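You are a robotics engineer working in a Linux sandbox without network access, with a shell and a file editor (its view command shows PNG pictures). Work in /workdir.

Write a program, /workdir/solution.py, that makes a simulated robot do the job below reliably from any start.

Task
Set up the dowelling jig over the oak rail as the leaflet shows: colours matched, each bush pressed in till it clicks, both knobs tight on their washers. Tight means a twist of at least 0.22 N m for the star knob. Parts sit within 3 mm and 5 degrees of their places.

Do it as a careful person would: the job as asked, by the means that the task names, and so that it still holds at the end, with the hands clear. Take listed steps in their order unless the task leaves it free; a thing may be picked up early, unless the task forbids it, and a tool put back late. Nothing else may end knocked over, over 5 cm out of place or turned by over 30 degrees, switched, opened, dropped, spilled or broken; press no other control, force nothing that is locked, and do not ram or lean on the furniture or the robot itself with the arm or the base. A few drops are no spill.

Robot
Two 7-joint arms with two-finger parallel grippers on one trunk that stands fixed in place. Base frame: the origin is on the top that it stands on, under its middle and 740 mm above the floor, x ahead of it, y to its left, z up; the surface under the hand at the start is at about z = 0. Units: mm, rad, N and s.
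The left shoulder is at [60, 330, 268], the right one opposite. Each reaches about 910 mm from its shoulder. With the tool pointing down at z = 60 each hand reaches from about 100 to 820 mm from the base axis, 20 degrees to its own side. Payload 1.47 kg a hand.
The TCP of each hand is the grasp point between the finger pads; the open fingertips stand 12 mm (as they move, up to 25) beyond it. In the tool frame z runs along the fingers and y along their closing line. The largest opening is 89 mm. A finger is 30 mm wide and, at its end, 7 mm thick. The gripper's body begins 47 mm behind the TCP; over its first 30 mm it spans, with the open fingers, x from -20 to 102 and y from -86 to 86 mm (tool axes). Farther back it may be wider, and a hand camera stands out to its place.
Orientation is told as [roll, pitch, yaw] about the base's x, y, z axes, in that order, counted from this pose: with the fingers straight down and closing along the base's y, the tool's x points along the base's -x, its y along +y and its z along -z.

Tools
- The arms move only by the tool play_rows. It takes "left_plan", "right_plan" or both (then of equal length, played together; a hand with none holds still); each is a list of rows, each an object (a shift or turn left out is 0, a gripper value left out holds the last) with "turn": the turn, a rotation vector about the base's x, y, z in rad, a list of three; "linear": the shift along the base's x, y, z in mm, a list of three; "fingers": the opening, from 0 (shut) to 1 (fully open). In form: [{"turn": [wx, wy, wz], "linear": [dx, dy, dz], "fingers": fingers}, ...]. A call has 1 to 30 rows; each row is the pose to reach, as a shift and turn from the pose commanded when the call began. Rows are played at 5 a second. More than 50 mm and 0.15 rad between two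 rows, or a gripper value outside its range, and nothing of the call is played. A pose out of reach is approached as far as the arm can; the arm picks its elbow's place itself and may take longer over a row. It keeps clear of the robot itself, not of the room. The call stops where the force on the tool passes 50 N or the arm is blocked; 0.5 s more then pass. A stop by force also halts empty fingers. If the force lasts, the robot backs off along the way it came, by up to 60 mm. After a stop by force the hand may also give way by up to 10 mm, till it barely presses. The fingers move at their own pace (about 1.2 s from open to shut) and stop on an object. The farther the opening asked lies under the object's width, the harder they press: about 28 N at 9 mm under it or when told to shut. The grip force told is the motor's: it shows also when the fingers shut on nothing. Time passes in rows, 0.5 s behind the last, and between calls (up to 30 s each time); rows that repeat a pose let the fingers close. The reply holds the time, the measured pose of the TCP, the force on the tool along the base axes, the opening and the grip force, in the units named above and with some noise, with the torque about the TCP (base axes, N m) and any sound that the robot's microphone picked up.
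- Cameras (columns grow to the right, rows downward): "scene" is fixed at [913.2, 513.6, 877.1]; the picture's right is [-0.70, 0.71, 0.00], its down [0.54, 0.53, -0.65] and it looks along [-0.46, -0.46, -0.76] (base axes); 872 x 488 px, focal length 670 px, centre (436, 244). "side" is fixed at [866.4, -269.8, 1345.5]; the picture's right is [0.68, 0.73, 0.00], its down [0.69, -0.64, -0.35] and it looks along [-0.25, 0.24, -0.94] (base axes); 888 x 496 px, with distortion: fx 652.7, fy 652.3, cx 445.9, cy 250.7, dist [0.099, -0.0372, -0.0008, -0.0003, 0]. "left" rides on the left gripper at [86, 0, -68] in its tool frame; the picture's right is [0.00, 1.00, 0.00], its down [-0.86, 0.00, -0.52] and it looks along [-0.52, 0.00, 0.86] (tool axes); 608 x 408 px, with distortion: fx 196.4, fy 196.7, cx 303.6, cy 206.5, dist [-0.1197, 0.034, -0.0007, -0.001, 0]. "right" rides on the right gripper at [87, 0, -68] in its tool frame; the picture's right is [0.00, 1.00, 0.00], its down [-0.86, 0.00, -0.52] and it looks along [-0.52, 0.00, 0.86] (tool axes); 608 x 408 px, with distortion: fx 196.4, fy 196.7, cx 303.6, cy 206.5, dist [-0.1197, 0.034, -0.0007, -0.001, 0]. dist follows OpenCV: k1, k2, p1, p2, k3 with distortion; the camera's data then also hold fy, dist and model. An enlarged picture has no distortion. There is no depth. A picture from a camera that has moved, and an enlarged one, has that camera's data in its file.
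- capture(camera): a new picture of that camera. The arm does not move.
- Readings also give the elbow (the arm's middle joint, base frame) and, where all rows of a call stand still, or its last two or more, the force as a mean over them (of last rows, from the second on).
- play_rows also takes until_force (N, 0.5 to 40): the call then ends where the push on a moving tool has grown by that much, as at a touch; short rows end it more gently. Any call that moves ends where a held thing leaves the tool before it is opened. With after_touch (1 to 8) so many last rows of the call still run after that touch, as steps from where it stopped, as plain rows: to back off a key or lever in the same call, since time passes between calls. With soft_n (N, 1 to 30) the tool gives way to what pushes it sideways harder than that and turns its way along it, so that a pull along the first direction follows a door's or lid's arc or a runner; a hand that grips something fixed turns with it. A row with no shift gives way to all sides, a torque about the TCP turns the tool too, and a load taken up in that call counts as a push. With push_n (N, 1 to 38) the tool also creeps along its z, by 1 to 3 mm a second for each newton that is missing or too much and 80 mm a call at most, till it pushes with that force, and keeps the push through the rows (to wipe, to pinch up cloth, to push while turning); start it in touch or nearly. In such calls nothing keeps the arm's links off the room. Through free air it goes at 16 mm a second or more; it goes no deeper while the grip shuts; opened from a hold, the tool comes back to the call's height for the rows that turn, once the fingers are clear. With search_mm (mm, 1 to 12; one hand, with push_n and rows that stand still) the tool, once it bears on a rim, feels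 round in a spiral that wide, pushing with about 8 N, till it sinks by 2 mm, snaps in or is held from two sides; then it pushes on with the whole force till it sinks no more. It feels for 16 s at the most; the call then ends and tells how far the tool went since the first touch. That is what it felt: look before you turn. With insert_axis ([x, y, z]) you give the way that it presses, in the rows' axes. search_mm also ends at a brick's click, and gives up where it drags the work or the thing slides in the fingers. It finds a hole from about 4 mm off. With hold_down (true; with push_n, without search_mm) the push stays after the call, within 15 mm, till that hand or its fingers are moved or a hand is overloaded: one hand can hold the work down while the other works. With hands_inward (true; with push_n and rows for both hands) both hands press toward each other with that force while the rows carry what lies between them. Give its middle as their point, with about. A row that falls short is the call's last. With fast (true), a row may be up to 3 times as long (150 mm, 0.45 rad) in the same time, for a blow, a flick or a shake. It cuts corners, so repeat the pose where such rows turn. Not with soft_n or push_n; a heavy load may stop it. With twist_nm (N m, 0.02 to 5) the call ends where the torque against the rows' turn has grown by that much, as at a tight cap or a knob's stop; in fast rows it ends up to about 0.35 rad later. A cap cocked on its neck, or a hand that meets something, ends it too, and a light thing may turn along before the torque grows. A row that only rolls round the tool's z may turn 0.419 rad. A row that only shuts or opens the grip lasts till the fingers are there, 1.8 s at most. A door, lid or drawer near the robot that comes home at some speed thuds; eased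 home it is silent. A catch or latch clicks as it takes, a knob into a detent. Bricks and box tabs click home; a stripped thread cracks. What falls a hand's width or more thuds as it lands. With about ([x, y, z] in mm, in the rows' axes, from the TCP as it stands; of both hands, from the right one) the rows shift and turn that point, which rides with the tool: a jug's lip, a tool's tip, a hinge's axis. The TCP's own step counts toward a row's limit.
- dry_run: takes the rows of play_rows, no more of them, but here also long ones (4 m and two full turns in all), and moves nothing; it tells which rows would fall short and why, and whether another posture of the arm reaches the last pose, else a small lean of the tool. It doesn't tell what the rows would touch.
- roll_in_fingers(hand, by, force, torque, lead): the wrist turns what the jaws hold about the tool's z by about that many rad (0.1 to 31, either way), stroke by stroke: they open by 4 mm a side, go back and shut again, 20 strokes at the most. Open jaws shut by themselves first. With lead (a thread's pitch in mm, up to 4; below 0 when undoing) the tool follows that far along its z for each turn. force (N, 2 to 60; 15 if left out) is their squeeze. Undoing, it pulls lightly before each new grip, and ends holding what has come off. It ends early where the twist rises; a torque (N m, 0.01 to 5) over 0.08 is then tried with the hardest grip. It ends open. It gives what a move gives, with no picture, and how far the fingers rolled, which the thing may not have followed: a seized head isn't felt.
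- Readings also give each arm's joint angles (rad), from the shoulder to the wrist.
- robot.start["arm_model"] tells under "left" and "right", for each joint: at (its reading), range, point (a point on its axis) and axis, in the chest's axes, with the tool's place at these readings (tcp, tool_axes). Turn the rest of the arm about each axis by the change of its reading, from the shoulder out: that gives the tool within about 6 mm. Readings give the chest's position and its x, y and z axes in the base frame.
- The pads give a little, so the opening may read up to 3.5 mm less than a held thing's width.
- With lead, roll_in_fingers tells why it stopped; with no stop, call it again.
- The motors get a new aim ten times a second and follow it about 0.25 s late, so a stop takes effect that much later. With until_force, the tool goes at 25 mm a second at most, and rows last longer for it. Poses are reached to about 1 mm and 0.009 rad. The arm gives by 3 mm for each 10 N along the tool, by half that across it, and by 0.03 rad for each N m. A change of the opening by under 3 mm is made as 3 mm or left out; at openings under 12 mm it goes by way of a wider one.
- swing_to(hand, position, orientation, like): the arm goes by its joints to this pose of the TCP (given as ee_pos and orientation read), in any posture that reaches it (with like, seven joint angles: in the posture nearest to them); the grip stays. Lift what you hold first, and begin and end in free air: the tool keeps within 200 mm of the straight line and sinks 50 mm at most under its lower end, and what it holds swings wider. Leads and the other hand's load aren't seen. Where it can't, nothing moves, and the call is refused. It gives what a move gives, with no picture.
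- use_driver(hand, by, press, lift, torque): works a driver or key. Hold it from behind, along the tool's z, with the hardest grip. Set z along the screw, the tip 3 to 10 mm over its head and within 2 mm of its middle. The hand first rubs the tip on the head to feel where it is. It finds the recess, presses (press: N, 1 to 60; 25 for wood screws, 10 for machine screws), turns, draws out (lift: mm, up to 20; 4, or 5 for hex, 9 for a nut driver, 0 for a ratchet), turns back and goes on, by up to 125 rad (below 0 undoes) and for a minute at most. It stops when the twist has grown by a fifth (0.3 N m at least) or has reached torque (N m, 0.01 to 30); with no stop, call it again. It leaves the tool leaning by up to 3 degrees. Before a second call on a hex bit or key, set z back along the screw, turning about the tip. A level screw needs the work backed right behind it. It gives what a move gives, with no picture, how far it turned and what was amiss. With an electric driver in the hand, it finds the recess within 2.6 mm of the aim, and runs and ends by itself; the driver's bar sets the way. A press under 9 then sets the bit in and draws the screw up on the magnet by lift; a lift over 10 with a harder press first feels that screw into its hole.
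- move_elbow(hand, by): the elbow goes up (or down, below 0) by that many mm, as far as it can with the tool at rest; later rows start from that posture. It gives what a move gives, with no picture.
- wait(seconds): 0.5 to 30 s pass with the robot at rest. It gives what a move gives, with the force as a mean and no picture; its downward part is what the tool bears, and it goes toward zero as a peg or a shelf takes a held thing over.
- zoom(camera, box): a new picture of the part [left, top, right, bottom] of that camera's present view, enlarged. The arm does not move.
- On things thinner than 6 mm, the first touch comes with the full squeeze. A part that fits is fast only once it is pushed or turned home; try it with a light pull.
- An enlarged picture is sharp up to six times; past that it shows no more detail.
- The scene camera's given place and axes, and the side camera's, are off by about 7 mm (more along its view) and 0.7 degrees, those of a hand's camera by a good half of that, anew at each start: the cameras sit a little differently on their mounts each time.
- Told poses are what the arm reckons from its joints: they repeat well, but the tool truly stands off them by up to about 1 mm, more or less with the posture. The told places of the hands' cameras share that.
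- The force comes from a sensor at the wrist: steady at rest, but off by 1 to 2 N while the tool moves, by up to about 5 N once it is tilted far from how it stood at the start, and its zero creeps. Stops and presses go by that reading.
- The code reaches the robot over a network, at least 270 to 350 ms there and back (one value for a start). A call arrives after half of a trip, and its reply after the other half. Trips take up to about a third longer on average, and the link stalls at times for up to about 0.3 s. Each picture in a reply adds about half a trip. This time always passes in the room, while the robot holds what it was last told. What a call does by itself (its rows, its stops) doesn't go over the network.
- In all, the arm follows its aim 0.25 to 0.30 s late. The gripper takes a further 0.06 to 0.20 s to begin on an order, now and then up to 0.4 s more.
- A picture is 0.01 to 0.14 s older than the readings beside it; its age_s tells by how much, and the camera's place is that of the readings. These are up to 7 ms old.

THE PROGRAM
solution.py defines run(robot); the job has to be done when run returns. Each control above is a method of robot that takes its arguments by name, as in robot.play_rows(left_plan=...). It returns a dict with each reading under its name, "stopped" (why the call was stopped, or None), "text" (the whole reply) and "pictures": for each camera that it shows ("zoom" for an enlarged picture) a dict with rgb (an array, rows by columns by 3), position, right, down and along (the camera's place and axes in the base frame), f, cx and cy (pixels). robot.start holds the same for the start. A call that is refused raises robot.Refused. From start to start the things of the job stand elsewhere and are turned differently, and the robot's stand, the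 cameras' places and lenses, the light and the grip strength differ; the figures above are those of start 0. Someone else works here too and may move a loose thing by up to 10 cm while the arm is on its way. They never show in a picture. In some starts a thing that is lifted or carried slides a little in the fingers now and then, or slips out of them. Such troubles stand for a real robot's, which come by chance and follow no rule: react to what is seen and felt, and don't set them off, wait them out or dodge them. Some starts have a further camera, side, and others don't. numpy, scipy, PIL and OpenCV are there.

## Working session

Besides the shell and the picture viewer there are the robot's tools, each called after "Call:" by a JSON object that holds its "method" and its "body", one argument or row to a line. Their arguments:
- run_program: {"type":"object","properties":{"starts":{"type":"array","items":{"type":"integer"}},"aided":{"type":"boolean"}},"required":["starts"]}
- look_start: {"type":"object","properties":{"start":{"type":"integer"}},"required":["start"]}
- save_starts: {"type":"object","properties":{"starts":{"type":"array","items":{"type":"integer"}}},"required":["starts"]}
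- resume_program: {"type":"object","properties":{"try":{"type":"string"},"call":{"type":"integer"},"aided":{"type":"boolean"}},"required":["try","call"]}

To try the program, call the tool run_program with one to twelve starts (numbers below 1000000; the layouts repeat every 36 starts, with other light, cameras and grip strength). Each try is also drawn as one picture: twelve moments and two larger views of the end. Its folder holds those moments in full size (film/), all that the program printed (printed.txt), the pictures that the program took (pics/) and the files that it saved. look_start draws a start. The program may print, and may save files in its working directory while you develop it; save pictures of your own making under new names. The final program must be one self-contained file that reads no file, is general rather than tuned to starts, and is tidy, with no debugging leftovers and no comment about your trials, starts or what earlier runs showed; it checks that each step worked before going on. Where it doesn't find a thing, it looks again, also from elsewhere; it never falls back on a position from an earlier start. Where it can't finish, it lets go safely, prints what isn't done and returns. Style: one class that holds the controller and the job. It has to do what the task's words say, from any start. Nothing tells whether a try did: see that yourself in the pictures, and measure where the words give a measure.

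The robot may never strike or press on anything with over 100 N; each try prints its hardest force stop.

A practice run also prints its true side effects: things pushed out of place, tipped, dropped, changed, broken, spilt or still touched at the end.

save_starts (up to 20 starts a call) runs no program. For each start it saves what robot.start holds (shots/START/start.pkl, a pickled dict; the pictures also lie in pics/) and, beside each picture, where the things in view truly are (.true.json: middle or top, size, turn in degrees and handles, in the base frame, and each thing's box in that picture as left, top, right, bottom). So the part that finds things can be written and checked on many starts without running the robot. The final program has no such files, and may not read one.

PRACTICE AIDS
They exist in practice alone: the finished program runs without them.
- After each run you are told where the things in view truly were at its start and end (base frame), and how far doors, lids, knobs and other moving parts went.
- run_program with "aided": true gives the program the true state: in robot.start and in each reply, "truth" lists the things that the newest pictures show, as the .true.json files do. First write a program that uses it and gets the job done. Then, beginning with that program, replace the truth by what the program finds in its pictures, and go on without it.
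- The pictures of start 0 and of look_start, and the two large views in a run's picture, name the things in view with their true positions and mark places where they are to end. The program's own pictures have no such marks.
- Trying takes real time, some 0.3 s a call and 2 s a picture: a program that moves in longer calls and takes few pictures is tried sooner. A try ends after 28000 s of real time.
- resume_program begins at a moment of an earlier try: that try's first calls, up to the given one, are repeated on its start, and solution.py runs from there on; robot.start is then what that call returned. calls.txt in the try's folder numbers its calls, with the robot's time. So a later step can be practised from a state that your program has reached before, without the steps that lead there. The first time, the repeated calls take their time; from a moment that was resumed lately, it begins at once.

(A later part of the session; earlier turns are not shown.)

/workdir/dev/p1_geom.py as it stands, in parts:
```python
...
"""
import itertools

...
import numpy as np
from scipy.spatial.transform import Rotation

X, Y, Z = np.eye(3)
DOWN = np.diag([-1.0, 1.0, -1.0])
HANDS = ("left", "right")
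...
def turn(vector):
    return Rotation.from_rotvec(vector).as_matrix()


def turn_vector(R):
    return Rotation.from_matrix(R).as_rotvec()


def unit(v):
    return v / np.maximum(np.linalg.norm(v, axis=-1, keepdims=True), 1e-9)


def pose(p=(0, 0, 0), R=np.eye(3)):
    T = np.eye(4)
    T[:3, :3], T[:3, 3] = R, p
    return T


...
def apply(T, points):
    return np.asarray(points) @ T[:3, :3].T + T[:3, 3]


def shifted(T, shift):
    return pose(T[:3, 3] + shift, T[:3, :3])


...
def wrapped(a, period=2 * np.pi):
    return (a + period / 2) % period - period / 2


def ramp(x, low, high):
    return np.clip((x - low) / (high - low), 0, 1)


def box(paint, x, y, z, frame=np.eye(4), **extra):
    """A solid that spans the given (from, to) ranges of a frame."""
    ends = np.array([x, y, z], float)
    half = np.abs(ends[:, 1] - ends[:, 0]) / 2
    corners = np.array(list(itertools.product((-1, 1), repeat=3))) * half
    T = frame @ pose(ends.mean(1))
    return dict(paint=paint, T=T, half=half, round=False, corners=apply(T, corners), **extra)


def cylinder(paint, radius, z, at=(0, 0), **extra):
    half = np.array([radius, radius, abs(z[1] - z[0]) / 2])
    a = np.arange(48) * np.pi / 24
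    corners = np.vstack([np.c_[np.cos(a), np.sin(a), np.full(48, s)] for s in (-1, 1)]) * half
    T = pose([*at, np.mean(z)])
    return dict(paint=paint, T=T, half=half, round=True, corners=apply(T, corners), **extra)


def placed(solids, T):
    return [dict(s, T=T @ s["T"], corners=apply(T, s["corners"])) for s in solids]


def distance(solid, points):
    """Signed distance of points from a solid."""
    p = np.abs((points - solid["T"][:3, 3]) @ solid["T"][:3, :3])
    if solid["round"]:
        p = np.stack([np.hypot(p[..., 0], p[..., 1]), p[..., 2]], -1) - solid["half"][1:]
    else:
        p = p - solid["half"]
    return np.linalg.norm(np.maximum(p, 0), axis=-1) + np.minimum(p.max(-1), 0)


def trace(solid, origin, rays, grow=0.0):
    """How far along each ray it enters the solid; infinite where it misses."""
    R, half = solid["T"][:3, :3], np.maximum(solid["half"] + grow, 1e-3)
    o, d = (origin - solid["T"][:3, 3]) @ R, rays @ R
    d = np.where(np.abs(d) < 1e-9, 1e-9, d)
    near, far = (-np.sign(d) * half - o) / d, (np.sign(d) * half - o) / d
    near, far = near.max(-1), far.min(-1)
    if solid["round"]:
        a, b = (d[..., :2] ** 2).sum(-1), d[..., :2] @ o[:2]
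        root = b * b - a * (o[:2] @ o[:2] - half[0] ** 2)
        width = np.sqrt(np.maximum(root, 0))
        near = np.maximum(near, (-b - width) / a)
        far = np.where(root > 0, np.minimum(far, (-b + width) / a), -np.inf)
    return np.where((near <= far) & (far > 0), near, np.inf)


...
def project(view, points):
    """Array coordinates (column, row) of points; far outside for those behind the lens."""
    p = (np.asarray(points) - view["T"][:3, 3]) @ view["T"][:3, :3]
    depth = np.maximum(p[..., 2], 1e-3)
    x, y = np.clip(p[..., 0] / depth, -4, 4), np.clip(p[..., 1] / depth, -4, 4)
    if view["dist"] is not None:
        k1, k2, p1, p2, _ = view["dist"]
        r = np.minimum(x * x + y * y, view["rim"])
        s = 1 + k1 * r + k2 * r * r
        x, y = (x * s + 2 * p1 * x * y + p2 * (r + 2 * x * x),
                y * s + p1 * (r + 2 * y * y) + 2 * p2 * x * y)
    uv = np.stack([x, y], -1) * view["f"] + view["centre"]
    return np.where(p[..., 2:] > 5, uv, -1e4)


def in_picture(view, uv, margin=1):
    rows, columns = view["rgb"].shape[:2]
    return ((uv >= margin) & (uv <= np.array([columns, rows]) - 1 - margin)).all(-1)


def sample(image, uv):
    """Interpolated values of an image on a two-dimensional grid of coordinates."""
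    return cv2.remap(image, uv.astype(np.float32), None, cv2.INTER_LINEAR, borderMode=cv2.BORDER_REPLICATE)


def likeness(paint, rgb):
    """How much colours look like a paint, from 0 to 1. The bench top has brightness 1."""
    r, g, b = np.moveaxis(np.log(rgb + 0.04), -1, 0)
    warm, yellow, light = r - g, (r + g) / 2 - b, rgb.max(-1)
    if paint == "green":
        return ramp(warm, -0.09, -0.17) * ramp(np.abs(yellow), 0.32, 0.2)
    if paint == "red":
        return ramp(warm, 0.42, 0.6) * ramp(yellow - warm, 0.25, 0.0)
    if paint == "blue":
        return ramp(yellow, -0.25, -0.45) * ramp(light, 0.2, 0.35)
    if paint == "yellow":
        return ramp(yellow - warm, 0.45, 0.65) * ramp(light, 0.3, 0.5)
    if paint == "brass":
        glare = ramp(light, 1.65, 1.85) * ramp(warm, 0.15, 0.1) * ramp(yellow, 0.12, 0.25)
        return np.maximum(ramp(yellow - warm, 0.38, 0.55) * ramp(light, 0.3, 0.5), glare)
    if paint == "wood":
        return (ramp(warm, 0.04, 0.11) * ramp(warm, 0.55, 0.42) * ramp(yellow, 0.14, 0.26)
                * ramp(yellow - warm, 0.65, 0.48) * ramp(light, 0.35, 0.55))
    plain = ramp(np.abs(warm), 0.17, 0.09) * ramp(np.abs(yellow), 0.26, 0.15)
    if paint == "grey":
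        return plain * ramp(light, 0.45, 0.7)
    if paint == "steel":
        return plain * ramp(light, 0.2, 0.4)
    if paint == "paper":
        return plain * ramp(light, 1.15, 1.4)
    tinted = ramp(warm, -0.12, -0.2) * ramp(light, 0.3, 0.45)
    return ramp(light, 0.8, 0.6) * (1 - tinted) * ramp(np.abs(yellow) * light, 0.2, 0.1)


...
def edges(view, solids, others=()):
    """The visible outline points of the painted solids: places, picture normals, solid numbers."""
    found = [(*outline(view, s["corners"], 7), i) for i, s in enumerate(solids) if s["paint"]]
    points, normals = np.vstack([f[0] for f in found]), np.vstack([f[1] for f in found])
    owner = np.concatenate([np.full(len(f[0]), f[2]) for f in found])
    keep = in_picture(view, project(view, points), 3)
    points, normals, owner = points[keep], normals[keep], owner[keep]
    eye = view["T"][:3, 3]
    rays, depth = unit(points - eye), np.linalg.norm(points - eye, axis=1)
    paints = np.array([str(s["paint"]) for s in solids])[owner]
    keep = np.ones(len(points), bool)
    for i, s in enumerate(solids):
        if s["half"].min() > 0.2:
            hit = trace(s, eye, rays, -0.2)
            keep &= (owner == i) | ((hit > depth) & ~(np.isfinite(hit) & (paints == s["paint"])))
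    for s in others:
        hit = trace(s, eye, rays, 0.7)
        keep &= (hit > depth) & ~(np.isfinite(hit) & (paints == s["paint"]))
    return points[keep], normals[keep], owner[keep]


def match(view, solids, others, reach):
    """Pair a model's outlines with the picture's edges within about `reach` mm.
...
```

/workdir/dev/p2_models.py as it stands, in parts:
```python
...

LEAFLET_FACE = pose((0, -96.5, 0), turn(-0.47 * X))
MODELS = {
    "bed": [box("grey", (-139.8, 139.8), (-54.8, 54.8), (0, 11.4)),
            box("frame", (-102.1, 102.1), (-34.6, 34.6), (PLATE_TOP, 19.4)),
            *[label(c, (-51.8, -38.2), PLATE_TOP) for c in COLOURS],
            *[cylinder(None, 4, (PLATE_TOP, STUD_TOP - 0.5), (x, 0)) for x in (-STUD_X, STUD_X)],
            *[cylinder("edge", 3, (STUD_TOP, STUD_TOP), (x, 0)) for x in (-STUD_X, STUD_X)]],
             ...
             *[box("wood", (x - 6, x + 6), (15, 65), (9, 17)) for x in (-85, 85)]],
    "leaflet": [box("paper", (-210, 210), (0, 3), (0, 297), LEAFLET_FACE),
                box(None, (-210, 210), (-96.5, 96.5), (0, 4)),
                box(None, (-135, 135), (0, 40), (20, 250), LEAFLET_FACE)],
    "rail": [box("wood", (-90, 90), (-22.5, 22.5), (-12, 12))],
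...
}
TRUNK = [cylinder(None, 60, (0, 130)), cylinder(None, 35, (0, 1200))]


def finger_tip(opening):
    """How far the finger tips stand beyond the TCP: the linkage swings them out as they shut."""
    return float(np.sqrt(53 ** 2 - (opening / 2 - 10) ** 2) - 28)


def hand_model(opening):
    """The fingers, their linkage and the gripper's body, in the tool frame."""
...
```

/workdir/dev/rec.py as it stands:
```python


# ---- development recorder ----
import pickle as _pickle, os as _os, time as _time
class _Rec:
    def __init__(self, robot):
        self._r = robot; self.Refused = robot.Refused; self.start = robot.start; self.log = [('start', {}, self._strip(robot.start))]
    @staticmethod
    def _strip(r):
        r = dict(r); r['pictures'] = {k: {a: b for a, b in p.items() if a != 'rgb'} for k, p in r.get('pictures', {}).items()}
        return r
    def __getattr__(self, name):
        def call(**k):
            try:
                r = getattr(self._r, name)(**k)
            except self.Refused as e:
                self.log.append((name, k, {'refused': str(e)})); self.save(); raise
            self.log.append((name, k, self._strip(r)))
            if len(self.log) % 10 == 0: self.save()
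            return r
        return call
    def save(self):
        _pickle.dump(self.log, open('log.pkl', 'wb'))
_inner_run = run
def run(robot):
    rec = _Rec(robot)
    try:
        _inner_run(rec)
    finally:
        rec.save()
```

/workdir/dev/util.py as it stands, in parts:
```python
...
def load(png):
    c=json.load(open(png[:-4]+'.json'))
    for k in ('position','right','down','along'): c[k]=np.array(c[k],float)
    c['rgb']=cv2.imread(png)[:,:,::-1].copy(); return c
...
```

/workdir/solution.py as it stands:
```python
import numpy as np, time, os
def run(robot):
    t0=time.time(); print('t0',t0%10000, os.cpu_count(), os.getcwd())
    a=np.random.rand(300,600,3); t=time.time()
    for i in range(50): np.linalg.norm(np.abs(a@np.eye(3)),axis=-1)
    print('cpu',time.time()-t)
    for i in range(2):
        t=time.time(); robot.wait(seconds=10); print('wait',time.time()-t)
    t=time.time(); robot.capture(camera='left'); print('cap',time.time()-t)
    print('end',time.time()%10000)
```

```bash
cd /workdir
python3 - <<'EOF'
import re
s=open('/workdir/dev/p1_geom.py').read()
s=s.replace("from scipy.spatial.transform import Rotation","from scipy.sparse.csgraph import dijkstra\nfrom scipy.spatial.transform import Rotation")
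s=s.replace("round=False, corners","round=0, corners").replace("round=True, corners","round=2, corners")
s=s.replace('''def placed(solids, T):''','''def ball(centre, radius):
    return dict(box(None, *[(c - radius, c + radius) for c in centre]), round=3)


def placed(solids, T):''')
s=s.replace('''    p = np.abs((points - solid["T"][:3, 3]) @ solid["T"][:3, :3])
    if solid["round"]:
        p = np.stack([np.hypot(p[..., 0], p[..., 1]), p[..., 2]], -1) - solid["half"][1:]
    else:
        p = p - solid["half"]
    return np.linalg.norm(np.maximum(p, 0), axis=-1) + np.minimum(p.max(-1), 0)
''','''    p = solid["T"][:3, :3].T @ (points - solid["T"][:3, 3]).reshape(-1, 3).T
    k = max(solid["round"], 1)
    p[k - 1] = np.sqrt((p[:k] ** 2).sum(0))
    p = np.abs(p[k - 1:]) - solid["half"][k - 1:, None]
    return (np.sqrt((np.maximum(p, 0) ** 2).sum(0)) + np.minimum(p.max(0), 0)).reshape(points.shape[:-1])


def clearance(points, margins, solids, floor=0.0):
    """For each set of points, the least room (up to 20 mm) that is left beyond their margins."""
    room = points[..., 2] - floor
    low, high = points.min((0, 1)), points.max((0, 1))
    for s in solids:
        near = margins.max() + 20
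        a, b = s["corners"].min(0) - near, s["corners"].max(0) + near
        if (a < high).all() and (b > low).all():
            inside = np.ones(room.shape, bool)
            for i in range(3):
                inside &= (points[..., i] > a[i]) & (points[..., i] < b[i])
            room[inside] = np.minimum(room[inside], distance(s, points[inside]) - s.get("margin", 0))
    return np.minimum((room - margins).min(1), 20)


def surface(solid, spacing):
    """Points on a solid's surface."""
    steps = [np.linspace(-1, 1, int(np.ceil(2 * h / spacing)) + 1 + (h < 1e-6)) for h in solid["half"]]
    p = np.array(list(itertools.product(*steps)))
    p = p[np.abs(p).max(1) == 1]
    if solid["round"]:
        p[:, :2] = unit(p[:, :2]) * np.abs(p[:, :2]).max(1, keepdims=True)
    return apply(solid["T"], p * solid["half"])
''')
s=s.replace('''    o, d = (origin - solid["T"][:3, 3]) @ R, rays @ R
    d = np.where(np.abs(d) < 1e-9, 1e-9, d)
    near, far = (-np.sign(d) * half - o) / d, (np.sign(d) * half - o) / d
    near, far = near.max(-1), far.min(-1)
    if solid["round"]:
        a, b = (d[..., :2] ** 2).sum(-1), d[..., :2] @ o[:2]
        root = b * b - a * (o[:2] @ o[:2] - half[0] ** 2)
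''','''    o, d, k = (origin - solid["T"][:3, 3]) @ R, R.T @ rays.T + 1e-12, solid["round"]
    middle, width = -o[:, None] / d, half[:, None] / np.abs(d)
    near, far = (middle - width).max(0), (middle + width).min(0)
    if k:
        a, b = (d[:k] ** 2).sum(0), o[:k] @ d[:k]
        root = b * b - a * (o[:k] @ o[:k] - half[0] ** 2)
''')
s=s.replace('''def sample(image, uv):''','''def rays_through(view, uv):
    flat = (np.asarray(uv, float).reshape(-1, 2) - view["centre"]) / view["f"]
    if view["dist"] is not None:
        flat = cv2.undistortPoints(flat[:, None], np.eye(3), np.array(view["dist"], float))[:, 0]
    return unit(np.c_[flat, np.ones(len(flat))]) @ view["T"][:3, :3].T


def sample(image, uv):''')
s=s.replace('np.minimum(x * x + y * y, view["rim"])','np.minimum(x * x + y * y, 4.5)')
s=s.replace('''    r, g, b = np.moveaxis(np.log(rgb + 0.04), -1, 0)
    warm, yellow, light = r - g, (r + g) / 2 - b, rgb.max(-1)
''','''    r, g, b = np.moveaxis(rgb, -1, 0)
    light = np.maximum(np.maximum(r, g), b)
    r, g, b = np.log(r + 0.04), np.log(g + 0.04), np.log(b + 0.04)
    warm, yellow = r - g, (r + g) / 2 - b
''')
s=s.replace('''    tinted = ramp(warm, -0.12''','''    if paint == "frame":
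        return ramp(light, 1.0, 0.75) * ramp(warm, -0.12, -0.05) * ramp(warm, 0.4, 0.3)
    tinted = ramp(warm, -0.12''')
s=s.replace('''        keep &= (hit > depth) & ~(np.isfinite(hit) & (paints == s["paint"]))
    return points[keep]''','''        keep &= (hit > depth) & ~(np.isfinite(hit) & (paints == "dark") & (s["paint"] == "dark"))
    return points[keep]''')
s+='''

def equations(view, solids, others, reach, centre):
    """Weighted rows that tie a small shift and a turn about a centre to the edges in a picture."""
    points, across, shift, support = match(view, solids, others, reach)
    weight = np.sqrt(support / (1 + (shift / reach) ** 2) / 8) / max(0.15, 0.4 * reach, view["doubt"])
    return np.c_[across, np.cross(points - centre, across)] * weight[:, None], shift * weight


def resemblance(view, solids, others):
    """How well a picture shows the solids, from 0 to 1, and what share of them is in sight."""
    corners = project(view, np.vstack([s["corners"] for s in solids]))
    low, high = corners.min(0), corners.max(0)
    if low.min() < -5e3:
        return 0.0, 0.0
    pad = 0.1 * (high - low).min()
    uv = np.stack(np.meshgrid(*np.linspace(low - pad, high + pad, 56).T), -1)
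    eye, rays = view["T"][:3, 3], rays_through(view, uv)
    depths = np.array([trace(s, eye, rays) - 0.05 * (s["half"].min() < 0.2) for s in solids])
    depth, nearest = depths.min(0), depths.argmin(0)
    hit = np.isfinite(depth)
    free = in_picture(view, uv).ravel()
    middle = np.linalg.norm(solids[0]["T"][:3, 3] - eye)
    for s in others:
        behind = np.where(hit, depth, np.inf if s["paint"] == solids[0]["paint"] else middle)
        free &= trace(s, eye, rays, 1.0) >= behind
    share = (hit & free).sum() / max(hit.sum(), 1)
    if share < 0.1:
        return 0.0, share
    rgb, paints = sample(view["rgb"], uv).reshape(-1, 3), np.array([str(s["paint"]) for s in solids])[nearest]
    scores, weights = [], []
    for paint in set(paints[hit & free]) - {"edge", "None"}:
        where = hit & free & (paints == paint)
        scores.append(likeness(paint, rgb[where]).mean())
        weights.append(np.sqrt(where.sum()))
    fill = np.average(scores, weights=weights) if scores else 0.0
    if solids[0]["round"] and (free & ~hit).any():
        fill /= 1 + likeness(solids[0]["paint"], rgb[free & ~hit]).sum() / (hit & free).sum()
    _, _, shift, support = match(view, solids, others, 0.6)
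    fit = (support * np.exp(-(shift / (0.6 + view["doubt"])) ** 2)).mean() if len(shift) else 0.0
    return float(np.sqrt(fill * fit)), share
'''
open('/workdir/dev/p1_geom.py','w').write(s)
m=open('/workdir/dev/p2_models.py').read()
m=m.replace('turn(-0.47 * X)','turn(-0.52 * X)').replace('(0, 3), (0, 297), LEAFLET_FACE)','(0, 3), (0, 303), LEAFLET_FACE, margin=10)')
m=m.replace('box(None, (-210, 210), (-96.5, 96.5), (0, 4)),','box(None, (-210, 210), (-96.5, 96.5), (0, 4), margin=3),')
m=m.replace('box(None, (-135, 135), (0, 40), (20, 250), LEAFLET_FACE)','box(None, (-135, 135), (-10, 65), (0, 145))')
m=m.replace('TRUNK = [cylinder(None, 60, (0, 130)), cylinder(None, 35, (0, 1200))]','TRUNK = [cylinder(None, 48, (0, 60)), box(None, (-90, 60), (-32, 32), (60, 125)),\n         cylinder(None, 26, (0, 1200), (-5, 0))]')
m+='''

@functools.lru_cache(maxsize=64)
def hand_points(opening, fine):
    """Points on the hand and the room that each needs: little at work, more on the way."""
    points, margins = [], []
    for s in hand_model(opening):
        finger = s["T"][2, 3] > -20
        if s["paint"]:
            s = dict(s, half=s["half"] + (0.2, 0, 0.6))
        points.append(surface(s, (5 if finger else 18) if fine else 40))
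        margins.append(np.full(len(points[-1]), (0.6 if finger else 7) if fine else 20))
    return np.vstack(points), np.concatenate(margins)


def kind(name):
    return name.split()[0]
'''
open('/workdir/dev/p2_models.py','w').write(m)
s=open('/workdir/dev/p1_geom.py').read().replace('import itertools','import functools\nimport itertools')
open('/workdir/dev/p1_geom.py','w').write(s)
EOF
cat > dev/p3_motion.py <<'EOF'


class JigSetter:
    """The controller of both arms and the job that they do."""

    def __init__(self, robot):
        self.robot = robot
        self.state = dict(robot.start)
        self.random = np.random.default_rng(0)
        self.arms = {hand: self.read_arm(hand) for hand in HANDS}
        self.rest = {hand: self.rest_posture(hand) for hand in HANDS}
        self.mount = {hand: np.eye(4) for hand in HANDS}
        self.mount_views = {hand: [] for hand in HANDS}
        self.gain = {}
        self.calibrated = set()
        self.active = None      # the hand that is not at rest
        self.things = {}        # name -> pose, for all that lies somewhere
        self.held = None        # (name, pose in the tool frame) of what the active hand holds
        self.done = []          # the parts that are in their places
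        self.bench = None       # map of the bare bench top
        self.plans = {}

    # ------------------------------------------------------------ readings

    def call(self, control, **arguments):
        reply = getattr(self.robot, control)(**arguments)
        self.state.update({key: value for key, value in reply.items() if key != "pictures"})
        return reply

    def tool(self, hand):
        R = Rotation.from_euler("xyz", self.state[f"{hand}_orientation"]).as_matrix()
        return pose(self.state[f"{hand}_ee_pos"], R @ DOWN)

    def joints(self, hand):
        return np.array(self.state[f"{hand}_joint angles"], float)

    def opening(self, hand):
        return float(self.state[f"{hand}_opening"])

    def force(self, hand):
        return np.array(self.state[f"{hand}_force"], float)

    # ---------------------------------------------------------- kinematics

    def read_arm(self, hand):
        """An arm's joint twists, and balls that cover its links, at its first readings."""
        model = self.state["arm_model"][hand]
        chest = pose(self.state["chest position"], np.array(self.state["chest axes"]).T)
        points, axes = apply(chest, model["point"]), np.array(model["axis"]) @ chest[:3, :3].T
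        twists = np.zeros((7, 4, 4))
        for twist, point, axis in zip(twists, points, unit(axes)):
            twist[:3, :3] = np.cross(np.eye(3), axis)
            twist[:3, 3] = np.cross(point, axis)
        tool = chest @ pose(model["tcp"], Rotation.from_matrix(np.array(model["tool_axes"]).T).as_matrix())
        shoulder, elbow, wrist = points[0], points[3], points[4]
        side = -np.sign(shoulder[1])
        upper, fore = unit(points[2] - shoulder), axes[4] * np.sign(axes[4] @ (wrist - elbow))
        balls = [(0, shoulder - z * Z, 63) for z in (0, 60, 120, 180, 240)]
        balls += [(2, shoulder + along * upper + side * out * axes[1], 57)
                  for along, out in ((0, 60), (70, 55), (130, 15), (190, 0), (250, 0))]
        balls += [(3, elbow + out * axes[3], 57) for out in (-55, 0, 55)]
        balls += [(4, wrist - back * fore, 55) for back in (320, 250)]
        balls += [(5, wrist - back * fore - side * out * axes[5], 47)
                  for back, out in ((175, 15), (115, 45), (55, 58), (0, 58), (0, 0))]
        balls += [(6, (wrist + apply(tool, -230 * Z)) / 2, 47)]
        link, centres, radii = (np.array(column) for column in zip(*balls))
        low, high = np.array(model["range"]).T + [[0.1], [-0.1]]
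        high[3] = min(high[3], STRETCHED_ELBOW)
        return dict(at=np.array(model["at"]), low=low, high=high, twists=twists, points=points, axes=axes,
                    tool=tool, link=link, centres=np.c_[centres, np.ones(len(centres))], radii=radii)

    def links(self, hand, Q):
        """The displacement of the base and of each link, for each posture in Q."""
        arm = self.arms[hand]
        a = (Q - arm["at"])[..., None, None]
        turns = np.eye(4) + np.sin(a) * arm["twists"] + (1 - np.cos(a)) * (arm["twists"] @ arm["twists"])
        chain = [np.broadcast_to(np.eye(4), (len(Q), 4, 4))]
        for j in range(7):
            chain.append(chain[-1] @ turns[:, j])
        return np.stack(chain, 1)

    def tools(self, hand, Q):
        return self.links(hand, Q)[:, 7] @ self.arms[hand]["tool"]

    def balls(self, hand, links):
        arm = self.arms[hand]
        return (links[:, arm["link"], :3] @ arm["centres"][..., None])[..., 0]

    def solve(self, hand, targets, seeds):
        """Postures near the seeds that reach the target poses, and which of them do."""
        arm, Q, rounds = self.arms[hand], np.array(seeds, float), 26
        for i in range(rounds + 1):
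            links = self.links(hand, Q)
            tool = links[:, 7] @ arm["tool"]
            error = np.c_[(targets[:, :3, 3] - tool[:, :3, 3]) / 300,
                          turn_vector(targets[:, :3, :3] @ tool[:, :3, :3].transpose(0, 2, 1))]
            if i == rounds:
                break
            axes = (links[:, :7, :3, :3] @ arm["axes"][..., None])[..., 0]
            points = (links[:, :7, :3, :3] @ arm["points"][..., None])[..., 0] + links[:, :7, :3, 3]
            J = np.concatenate([np.cross(axes, tool[:, None, :3, 3] - points) / 300, axes], 2)
            pull = np.zeros_like(Q)
            if i < rounds - 6:
                pull[:, 2] = 0.5 * (seeds[:, 2] - Q[:, 2])
            rest = error - (pull[:, None] @ J)[:, 0]
            damping = (0.02 if i < rounds - 10 else 0.001) * np.eye(6)
            step = pull + (J @ np.linalg.solve(J.transpose(0, 2, 1) @ J + damping, rest[..., None]))[..., 0]
            Q += step / np.maximum(1, np.abs(step[:, :6]).max(1, keepdims=True) / 0.5)
            Q[:, :6] = np.clip(Q[:, :6], arm["low"][:6], arm["high"][:6])
        Q[:, 6] = wrapped(Q[:, 6])
        return Q, (np.linalg.norm(error, axis=1) < 0.004) & (np.abs(Q[:, 6]) < arm["high"][6])

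    def seeds(self, hand, targets, swivel=0.0, roll=0.0):
        """Rough elbow-up postures for the target poses."""
        arm = self.arms[hand]
        wrist = targets[:, :3, 3] - 250 * targets[:, :3, 2] - arm["points"][0]
        far = np.clip(np.linalg.norm(wrist, axis=1), 200, 680)
        Q = np.zeros((len(targets), 7))
        Q[:, 0] = np.arctan2(wrist[:, 1], wrist[:, 0]) * np.sign(arm["axes"][0][2])
        Q[:, 1], Q[:, 2], Q[:, 3], Q[:, 4] = far / 350 - 1.2, swivel, far / 290 - 0.4, roll
        Q[:, 5] = Q[:, 3] - Q[:, 1]
        twist = turn_vector(self.tools(hand, Q)[:, :3, :3].transpose(0, 2, 1) @ targets[:, :3, :3])[:, 2]
        Q[:, 6] = twist * np.sign(arm["axes"][6] @ arm["tool"][:3, 2])
        return Q

    def rest_posture(self, hand):
        shoulder = self.arms[hand]["points"][0]
        R = turn(np.sign(shoulder[1]) * 0.95 * Z)
        target = pose(shoulder * (1, 1, 0) + R @ (290, 0, 370), R @ DOWN)[None]
        seed = self.seeds(hand, target)
        posture = self.solve(hand, target, seed)[0][0]
        posture[6] = 0.0
        return posture

    # ---------------------------------------------------------- collisions

    def robot_solids(self, hand, posture, opening):
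        links = self.links(hand, posture[None])
        balls = [ball(c, r) for c, r in zip(self.balls(hand, links)[0], self.arms[hand]["radii"])]
        return balls + placed(hand_model(opening), links[0, 7] @ self.arms[hand]["tool"])

    def scene(self, skip=None):
        """The solids of the trunk and of all known things."""
        things = [placed(MODELS[kind(name)], T) for name, T in self.things.items() if name != skip]
        return TRUNK + [s for solids in things for s in solids if s["half"].min() > 0.2]

    def obstacles(self, hand, skip=None, resting=True):
        """What a hand has to keep clear of, with the other arm at rest or as it stands now."""
        other = HANDS[hand == "left"]
        arm = self.robot_solids(other, self.rest[other] if resting else self.joints(other), 89)
        return self.scene(skip) + [dict(s, margin=10) for s in arm]

    def room(self, hand, Q, obstacles, points, margins):
        """The room that an arm and the given points of its tool have in each posture."""
        arm, links = self.arms[hand], self.links(hand, Q)
        tools, balls, link = links[:, 7] @ arm["tool"], self.balls(hand, links), arm["link"]
        floor = 0.0 if "leaflet" in self.things else TALLEST
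        at = points @ tools[:, :3, :3].transpose(0, 2, 1) + tools[:, None, :3, 3]
        room = np.minimum(clearance(at, margins, obstacles, floor),
                          clearance(balls[:, link > 2], arm["radii"][link > 2] + 12, obstacles))
        for own, radii, against in ((at, margins * 0 + 8, link < 5),
                                    (balls[:, link > 4], arm["radii"][link > 4], link < 3)):
            gaps = np.linalg.norm(own[:, :, None] - balls[:, None, against], axis=-1)
            room = np.minimum(room, (gaps - radii[:, None] - arm["radii"][against]).min((1, 2)))
        return room

    def swept_points(self, opening, load=None):
        """The points of a hand on its way, with those of what it carries."""
        points, margins = hand_points(round(opening), False)
        if load:
            solids = placed(MODELS[kind(load[0])], load[1])
            extra = np.vstack([surface(s, 25) for s in solids[:2] if s["half"].min() > 0.2])
            points, margins = np.vstack([points, extra]), np.r_[margins, np.full(len(extra), 12)]
        return points, margins

    def postures(self, hand, targets, obstacles, opening, load=None, below=None):
        """The best free posture for each target pose and its cost, infinite where there is none.

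        `below` holds the poses to which the hand then has to go on in a straight line.
        """
        arm, count = self.arms[hand], len(targets)
        now = self.joints(hand) if hand == self.active else self.rest[hand]
        seeds = [np.tile(now, (count, 1))] if hand == self.active else []
        seeds += [self.seeds(hand, targets, swivel, roll)
                  for swivel, roll in ((0, 0), (0.6, -1.2), (-0.6, 1.2))]
        Q, good = self.solve(hand, np.tile(targets, (len(seeds), 1, 1)), np.vstack(seeds))
        index = np.flatnonzero(good)
        cost = np.full(len(Q), np.inf)
        if len(index):
            P = Q[index]
            room = self.room(hand, P, obstacles, *self.swept_points(opening, load))
            ends = P
            if below is not None:
                ends, reached = self.solve(hand, below[index % count], P)
                points, margins = hand_points(round(opening), False)
                body = points[:, 2] < -45
                room = np.minimum(room, self.room(hand, ends, obstacles, points[body], margins[body] * 0))
                room[~reached | (np.abs(ends - P).max(1) > 0.7)] = -99
            slack = np.minimum(np.minimum(P, ends) - arm["low"], arm["high"] - np.maximum(P, ends))
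            cost[index] = (0.12 * np.abs((P - now) * JOINT_WEIGHTS).sum(1) + 0.25 * np.abs(P[:, 2])
                           + 0.1 * np.abs(P[:, 4]) + 0.6 * ramp(slack, 0.35, 0).sum(1) + 0.02 * (20 - room))
            cost[index[room < -4]] = np.inf
        best = cost.reshape(len(seeds), count).argmin(0) * count + np.arange(count)
        return Q[best], cost[best]

    # -------------------------------------------------------------- motion

    def route(self, hand, goal, obstacles):
        """Postures that lead from the present one to the goal through free air."""
        arm, start = self.arms[hand], self.joints(hand)
        swept = self.swept_points(self.opening(hand), self.held if hand == self.active else None)
        ends = np.array([start, goal])
        least = min(0.0, self.room(hand, ends, obstacles, *swept).min()) - 2

        def free(a, b):
            steps = int(np.abs((b - a) * JOINT_WEIGHTS).sum() / 0.07) + 3
            return self.room(hand, np.linspace(a, b, steps), obstacles, *swept).min() >= least

        if free(start, goal):
            return [goal]
        seeds = np.repeat(ends, 6, 0)
        raised = self.tools(hand, seeds)
        raised[:, 2, 3] += np.tile((50, 110, 190, 110, 200, 290), 2)
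        inward = (arm["points"][0] - raised[:, :3, 3])[:, :2]
        raised[:, :2, 3] += (inward - 330 * unit(inward)) * np.tile((0, 0, 0, 0.6, 0.6, 1), 2)[:, None]
        raised = self.solve(hand, raised, seeds)[0]
        for spread in (0.25, 0.6):
            share = self.random.uniform(size=(50, 1))
            extra = raised[self.random.integers(6, size=50)] * share
            extra += raised[self.random.integers(6, 12, size=50)] * (1 - share)
            extra[10:] += self.random.normal(0, spread, (40, 7))
            extra = np.clip(np.vstack([raised, extra]), arm["low"], arm["high"])
            nodes = np.vstack([ends, extra[self.room(hand, extra, obstacles, *swept) >= least + 2]])
            lengths = np.linalg.norm((nodes[:, None] - nodes) * JOINT_WEIGHTS, axis=-1) + 0.3
            checked = set()
            while len(checked) < 250:
                before = dijkstra(lengths, indices=0, return_predecessors=True)[1]
                if before[1] < 0:
                    break
                path = [1]
                while path[-1] != 0:
                    path.append(before[path[-1]])
                for a, b in zip(path, path[1:]):
                    if (a, b) not in checked:
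                        checked.add((a, b))
                        if not free(nodes[a], nodes[b]):
                            lengths[a, b] = lengths[b, a] = 0
                            break
                else:
                    return list(nodes[path[-2::-1]])
        raise RuntimeError(f"no free way for the {hand} arm")

    def swing(self, hand, posture, target=None):
        """Go to a posture by the joints, in legs so short that the tool keeps near a straight line."""
        line = np.linspace(self.joints(hand), posture, 13)
        tools = self.tools(hand, line)
        p = tools[:, :3, 3]
        stray = np.linalg.norm(np.cross(p - p[0], unit(p[-1] - p[0])), axis=1).max()
        if stray > 140 or p[:, 2].min() < min(p[0, 2], p[-1, 2]) - 30:
            self.swing(hand, line[6])
            return self.swing(hand, posture, target)
        target = tools[-1] if target is None else target
        try:
            reply = self.call("swing_to", hand=hand, position=target[:3, 3].tolist(), like=posture.tolist(),
                              orientation=Rotation.from_matrix(target[:3, :3] @ DOWN).as_euler("xyz").tolist())
        except self.robot.Refused as refusal:
            raise RuntimeError(f"the {hand} arm can't swing there ({refusal})") from None
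        if np.linalg.norm(self.tool(hand)[:3, 3] - target[:3, 3]) > 12:
            raise RuntimeError(f"the {hand} arm stopped short ({reply['stopped']})")

    def park(self, hand):
        if np.abs(self.joints(hand) - self.rest[hand]).max() > 0.25:
            for posture in self.route(hand, self.rest[hand], self.obstacles(hand, resting=False)):
                self.swing(hand, posture)

    def travel(self, hand, posture, target):
        """Bring a hand to a pose through free air, with the other one out of its way."""
        if hand != self.active:
            self.park(HANDS[hand == "left"])
            self.active = hand
        route = self.route(hand, posture, self.obstacles(hand, resting=False))
        for via in route[:-1]:
            self.swing(hand, via)
        self.swing(hand, posture, target)

    def slide(self, hand, target, step=12.0, **options):
        """Move the tool straight to a pose, by at most `step` mm a row."""
        now = self.tool(hand)
        shift, spin = target[:3, 3] - now[:3, 3], turn_vector(target[:3, :3] @ now[:3, :3].T)
        count = int(np.clip(np.ceil(max(np.linalg.norm(shift) / step, np.linalg.norm(spin) / 0.07)), 1, 30))
        rows = [{"linear": (shift * s).tolist(), "turn": (spin * s).tolist()}
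                for s in np.arange(1, count + 1) / count]
        return self.call("play_rows", **{f"{hand}_plan": rows}, **options)

    def set_fingers(self, hand, opening):
        share = float(np.clip(opening / FULL_OPENING, 0, 1))
        return self.call("play_rows", **{f"{hand}_plan": [{"fingers": share}]})

    def rise(self, hand, height):
        """Lift the tool straight up, drawing it in if the arm would be too stretched."""
        target = self.tool(hand)
        target[2, 3] = max(target[2, 3], height)
        inward = unit((self.arms[hand]["points"][0] - target[:3, 3]) * (1, 1, 0))
        tries = np.array([shifted(target, inward * d) for d in (0, 20, 40, 70)])
        good = self.solve(hand, tries, np.tile(self.joints(hand), (4, 1)))[1]
        if target[2, 3] > self.tool(hand)[2, 3] + 2:
            self.slide(hand, tries[good.argmax()], 25)
EOF
python3 - <<'EOF'
m=open('/workdir/dev/p2_models.py').read()
m=m.replace('''

def finger_tip(''','''TALLEST = 275.0             # nothing on the bench stands higher
FULL_OPENING = 88.7
STRETCHED_ELBOW = 2.45      # the fourth joint's reading just short of a straight arm
JOINT_WEIGHTS = np.array([1.5, 1.5, 1.0, 1.2, 0.7, 0.7, 0.35])


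def finger_tip(''',1)
open('/workdir/dev/p2_models.py','w').write(m)
EOF
cat > dev/t_kin.py <<'EOF'
import pickle,time,types,sys
exec(''.join(open(f'dev/{f}.py').read() for f in ('p1_geom','p2_models','p3_motion')))
np.set_printoptions(precision=2,suppress=True,linewidth=160)
st=pickle.load(open('shots/4/start.pkl','rb'))
j=JigSetter(types.SimpleNamespace(start=st)); j.things['leaflet']=pose([556,-66,0],turn(np.radians(-82)*Z))
print(j.rest, [j.tools(h,j.rest[h][None])[0,:3,3] for h in HANDS])
rng=np.random.default_rng(1)
for h in HANDS:
    S=j.arms[h]['points'][0]*(1,1,0)
    for tilt in (0,.5,1.05):
        row=[]
        for r in (140,180,220,300,450,600,700,760,820):
            T=np.array([pose(S+(r,0,40)if 0 else S+turn(np.sign(S[1])*.3*Z)@(r,0,40),turn(rng.uniform(0,6.3)*Z)@turn(tilt*Y)@DOWN) for i in range(40)])
            t=time.time(); Q,c=j.postures(h,np.array([shifted(x,60*Z) for x in T]),j.obstacles(h),40,below=T); row.append(np.isfinite(c).mean())
        print(h,tilt,np.array(row),round(time.time()-t,2))
import sys; sys.path.insert(0,'dev')
log=pickle.load(open('runs/005_start0/log.pkl','rb')); j=JigSetter(types.SimpleNamespace(start=log[0][2]))
e=[j.tools('left',np.array([r['left_joint angles']]))[0,:3,3]-r['left_ee_pos'] for n,k,r in log if n=='swing_to' and 'refused' not in r]; print(np.abs(e).max(0))
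EOF
python3 dev/t_kin.py
```

```text
{'left': array([-0.95, -0.62,  0.  ,  2.19,  0.  ,  1.58,  0.  ]), 'right': array([-0.95, -0.62, -0.  ,  2.18, -0.  ,  1.58,  0.  ])} [array([228.71, 565.7 , 370.  ]), array([ 228.47, -566.03,  370.  ])]
left 0 [0. 0. 0. 0. 1. 1. 1. 0. 0.] 0.02
left 0.5 [0.   0.   0.   0.03 0.68 0.93 0.45 0.4  0.  ] 0.02
left 1.05 [0.25 0.23 0.33 0.5  0.7  0.72 0.42 0.45 0.33] 0.04
right 0 [0. 0. 0. 0. 1. 1. 1. 0. 0.] 0.02
right 0.5 [0.   0.   0.   0.05 0.72 0.9  0.6  0.55 0.23] 0.04
right 1.05 [0.28 0.07 0.25 0.42 0.55 0.55 0.42 0.35 0.3 ] 0.05
[0.67 0.96 0.67]
```

```bash
cd /workdir; ls; ls dev runs; wc -l dev/*.py
```

```text
dev
m.png
m0.png
m1.png
m2.png
mont.py
pics
runs
shots
solution.py
start0
summ.py
dev:
cal005.pkl
carve.py
exp1.py
meas1.py
meas2.py
meas3.py
ov1.py
p1_geom.py
p2_models.py
p3_motion.py
rec.py
t_kin.py
util.py

runs:
002_start0
004_start0
005_start0
006_start0
006_start1
006_start2
006_start3
006_start4
006_start6
   26 dev/carve.py
   52 dev/exp1.py
   60 dev/meas1.py
   35 dev/meas2.py
   27 dev/meas3.py
   25 dev/ov1.py
  327 dev/p1_geom.py
   95 dev/p2_models.py
  307 dev/p3_motion.py
   30 dev/rec.py
   18 dev/t_kin.py
   42 dev/util.py
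 1044 total
```

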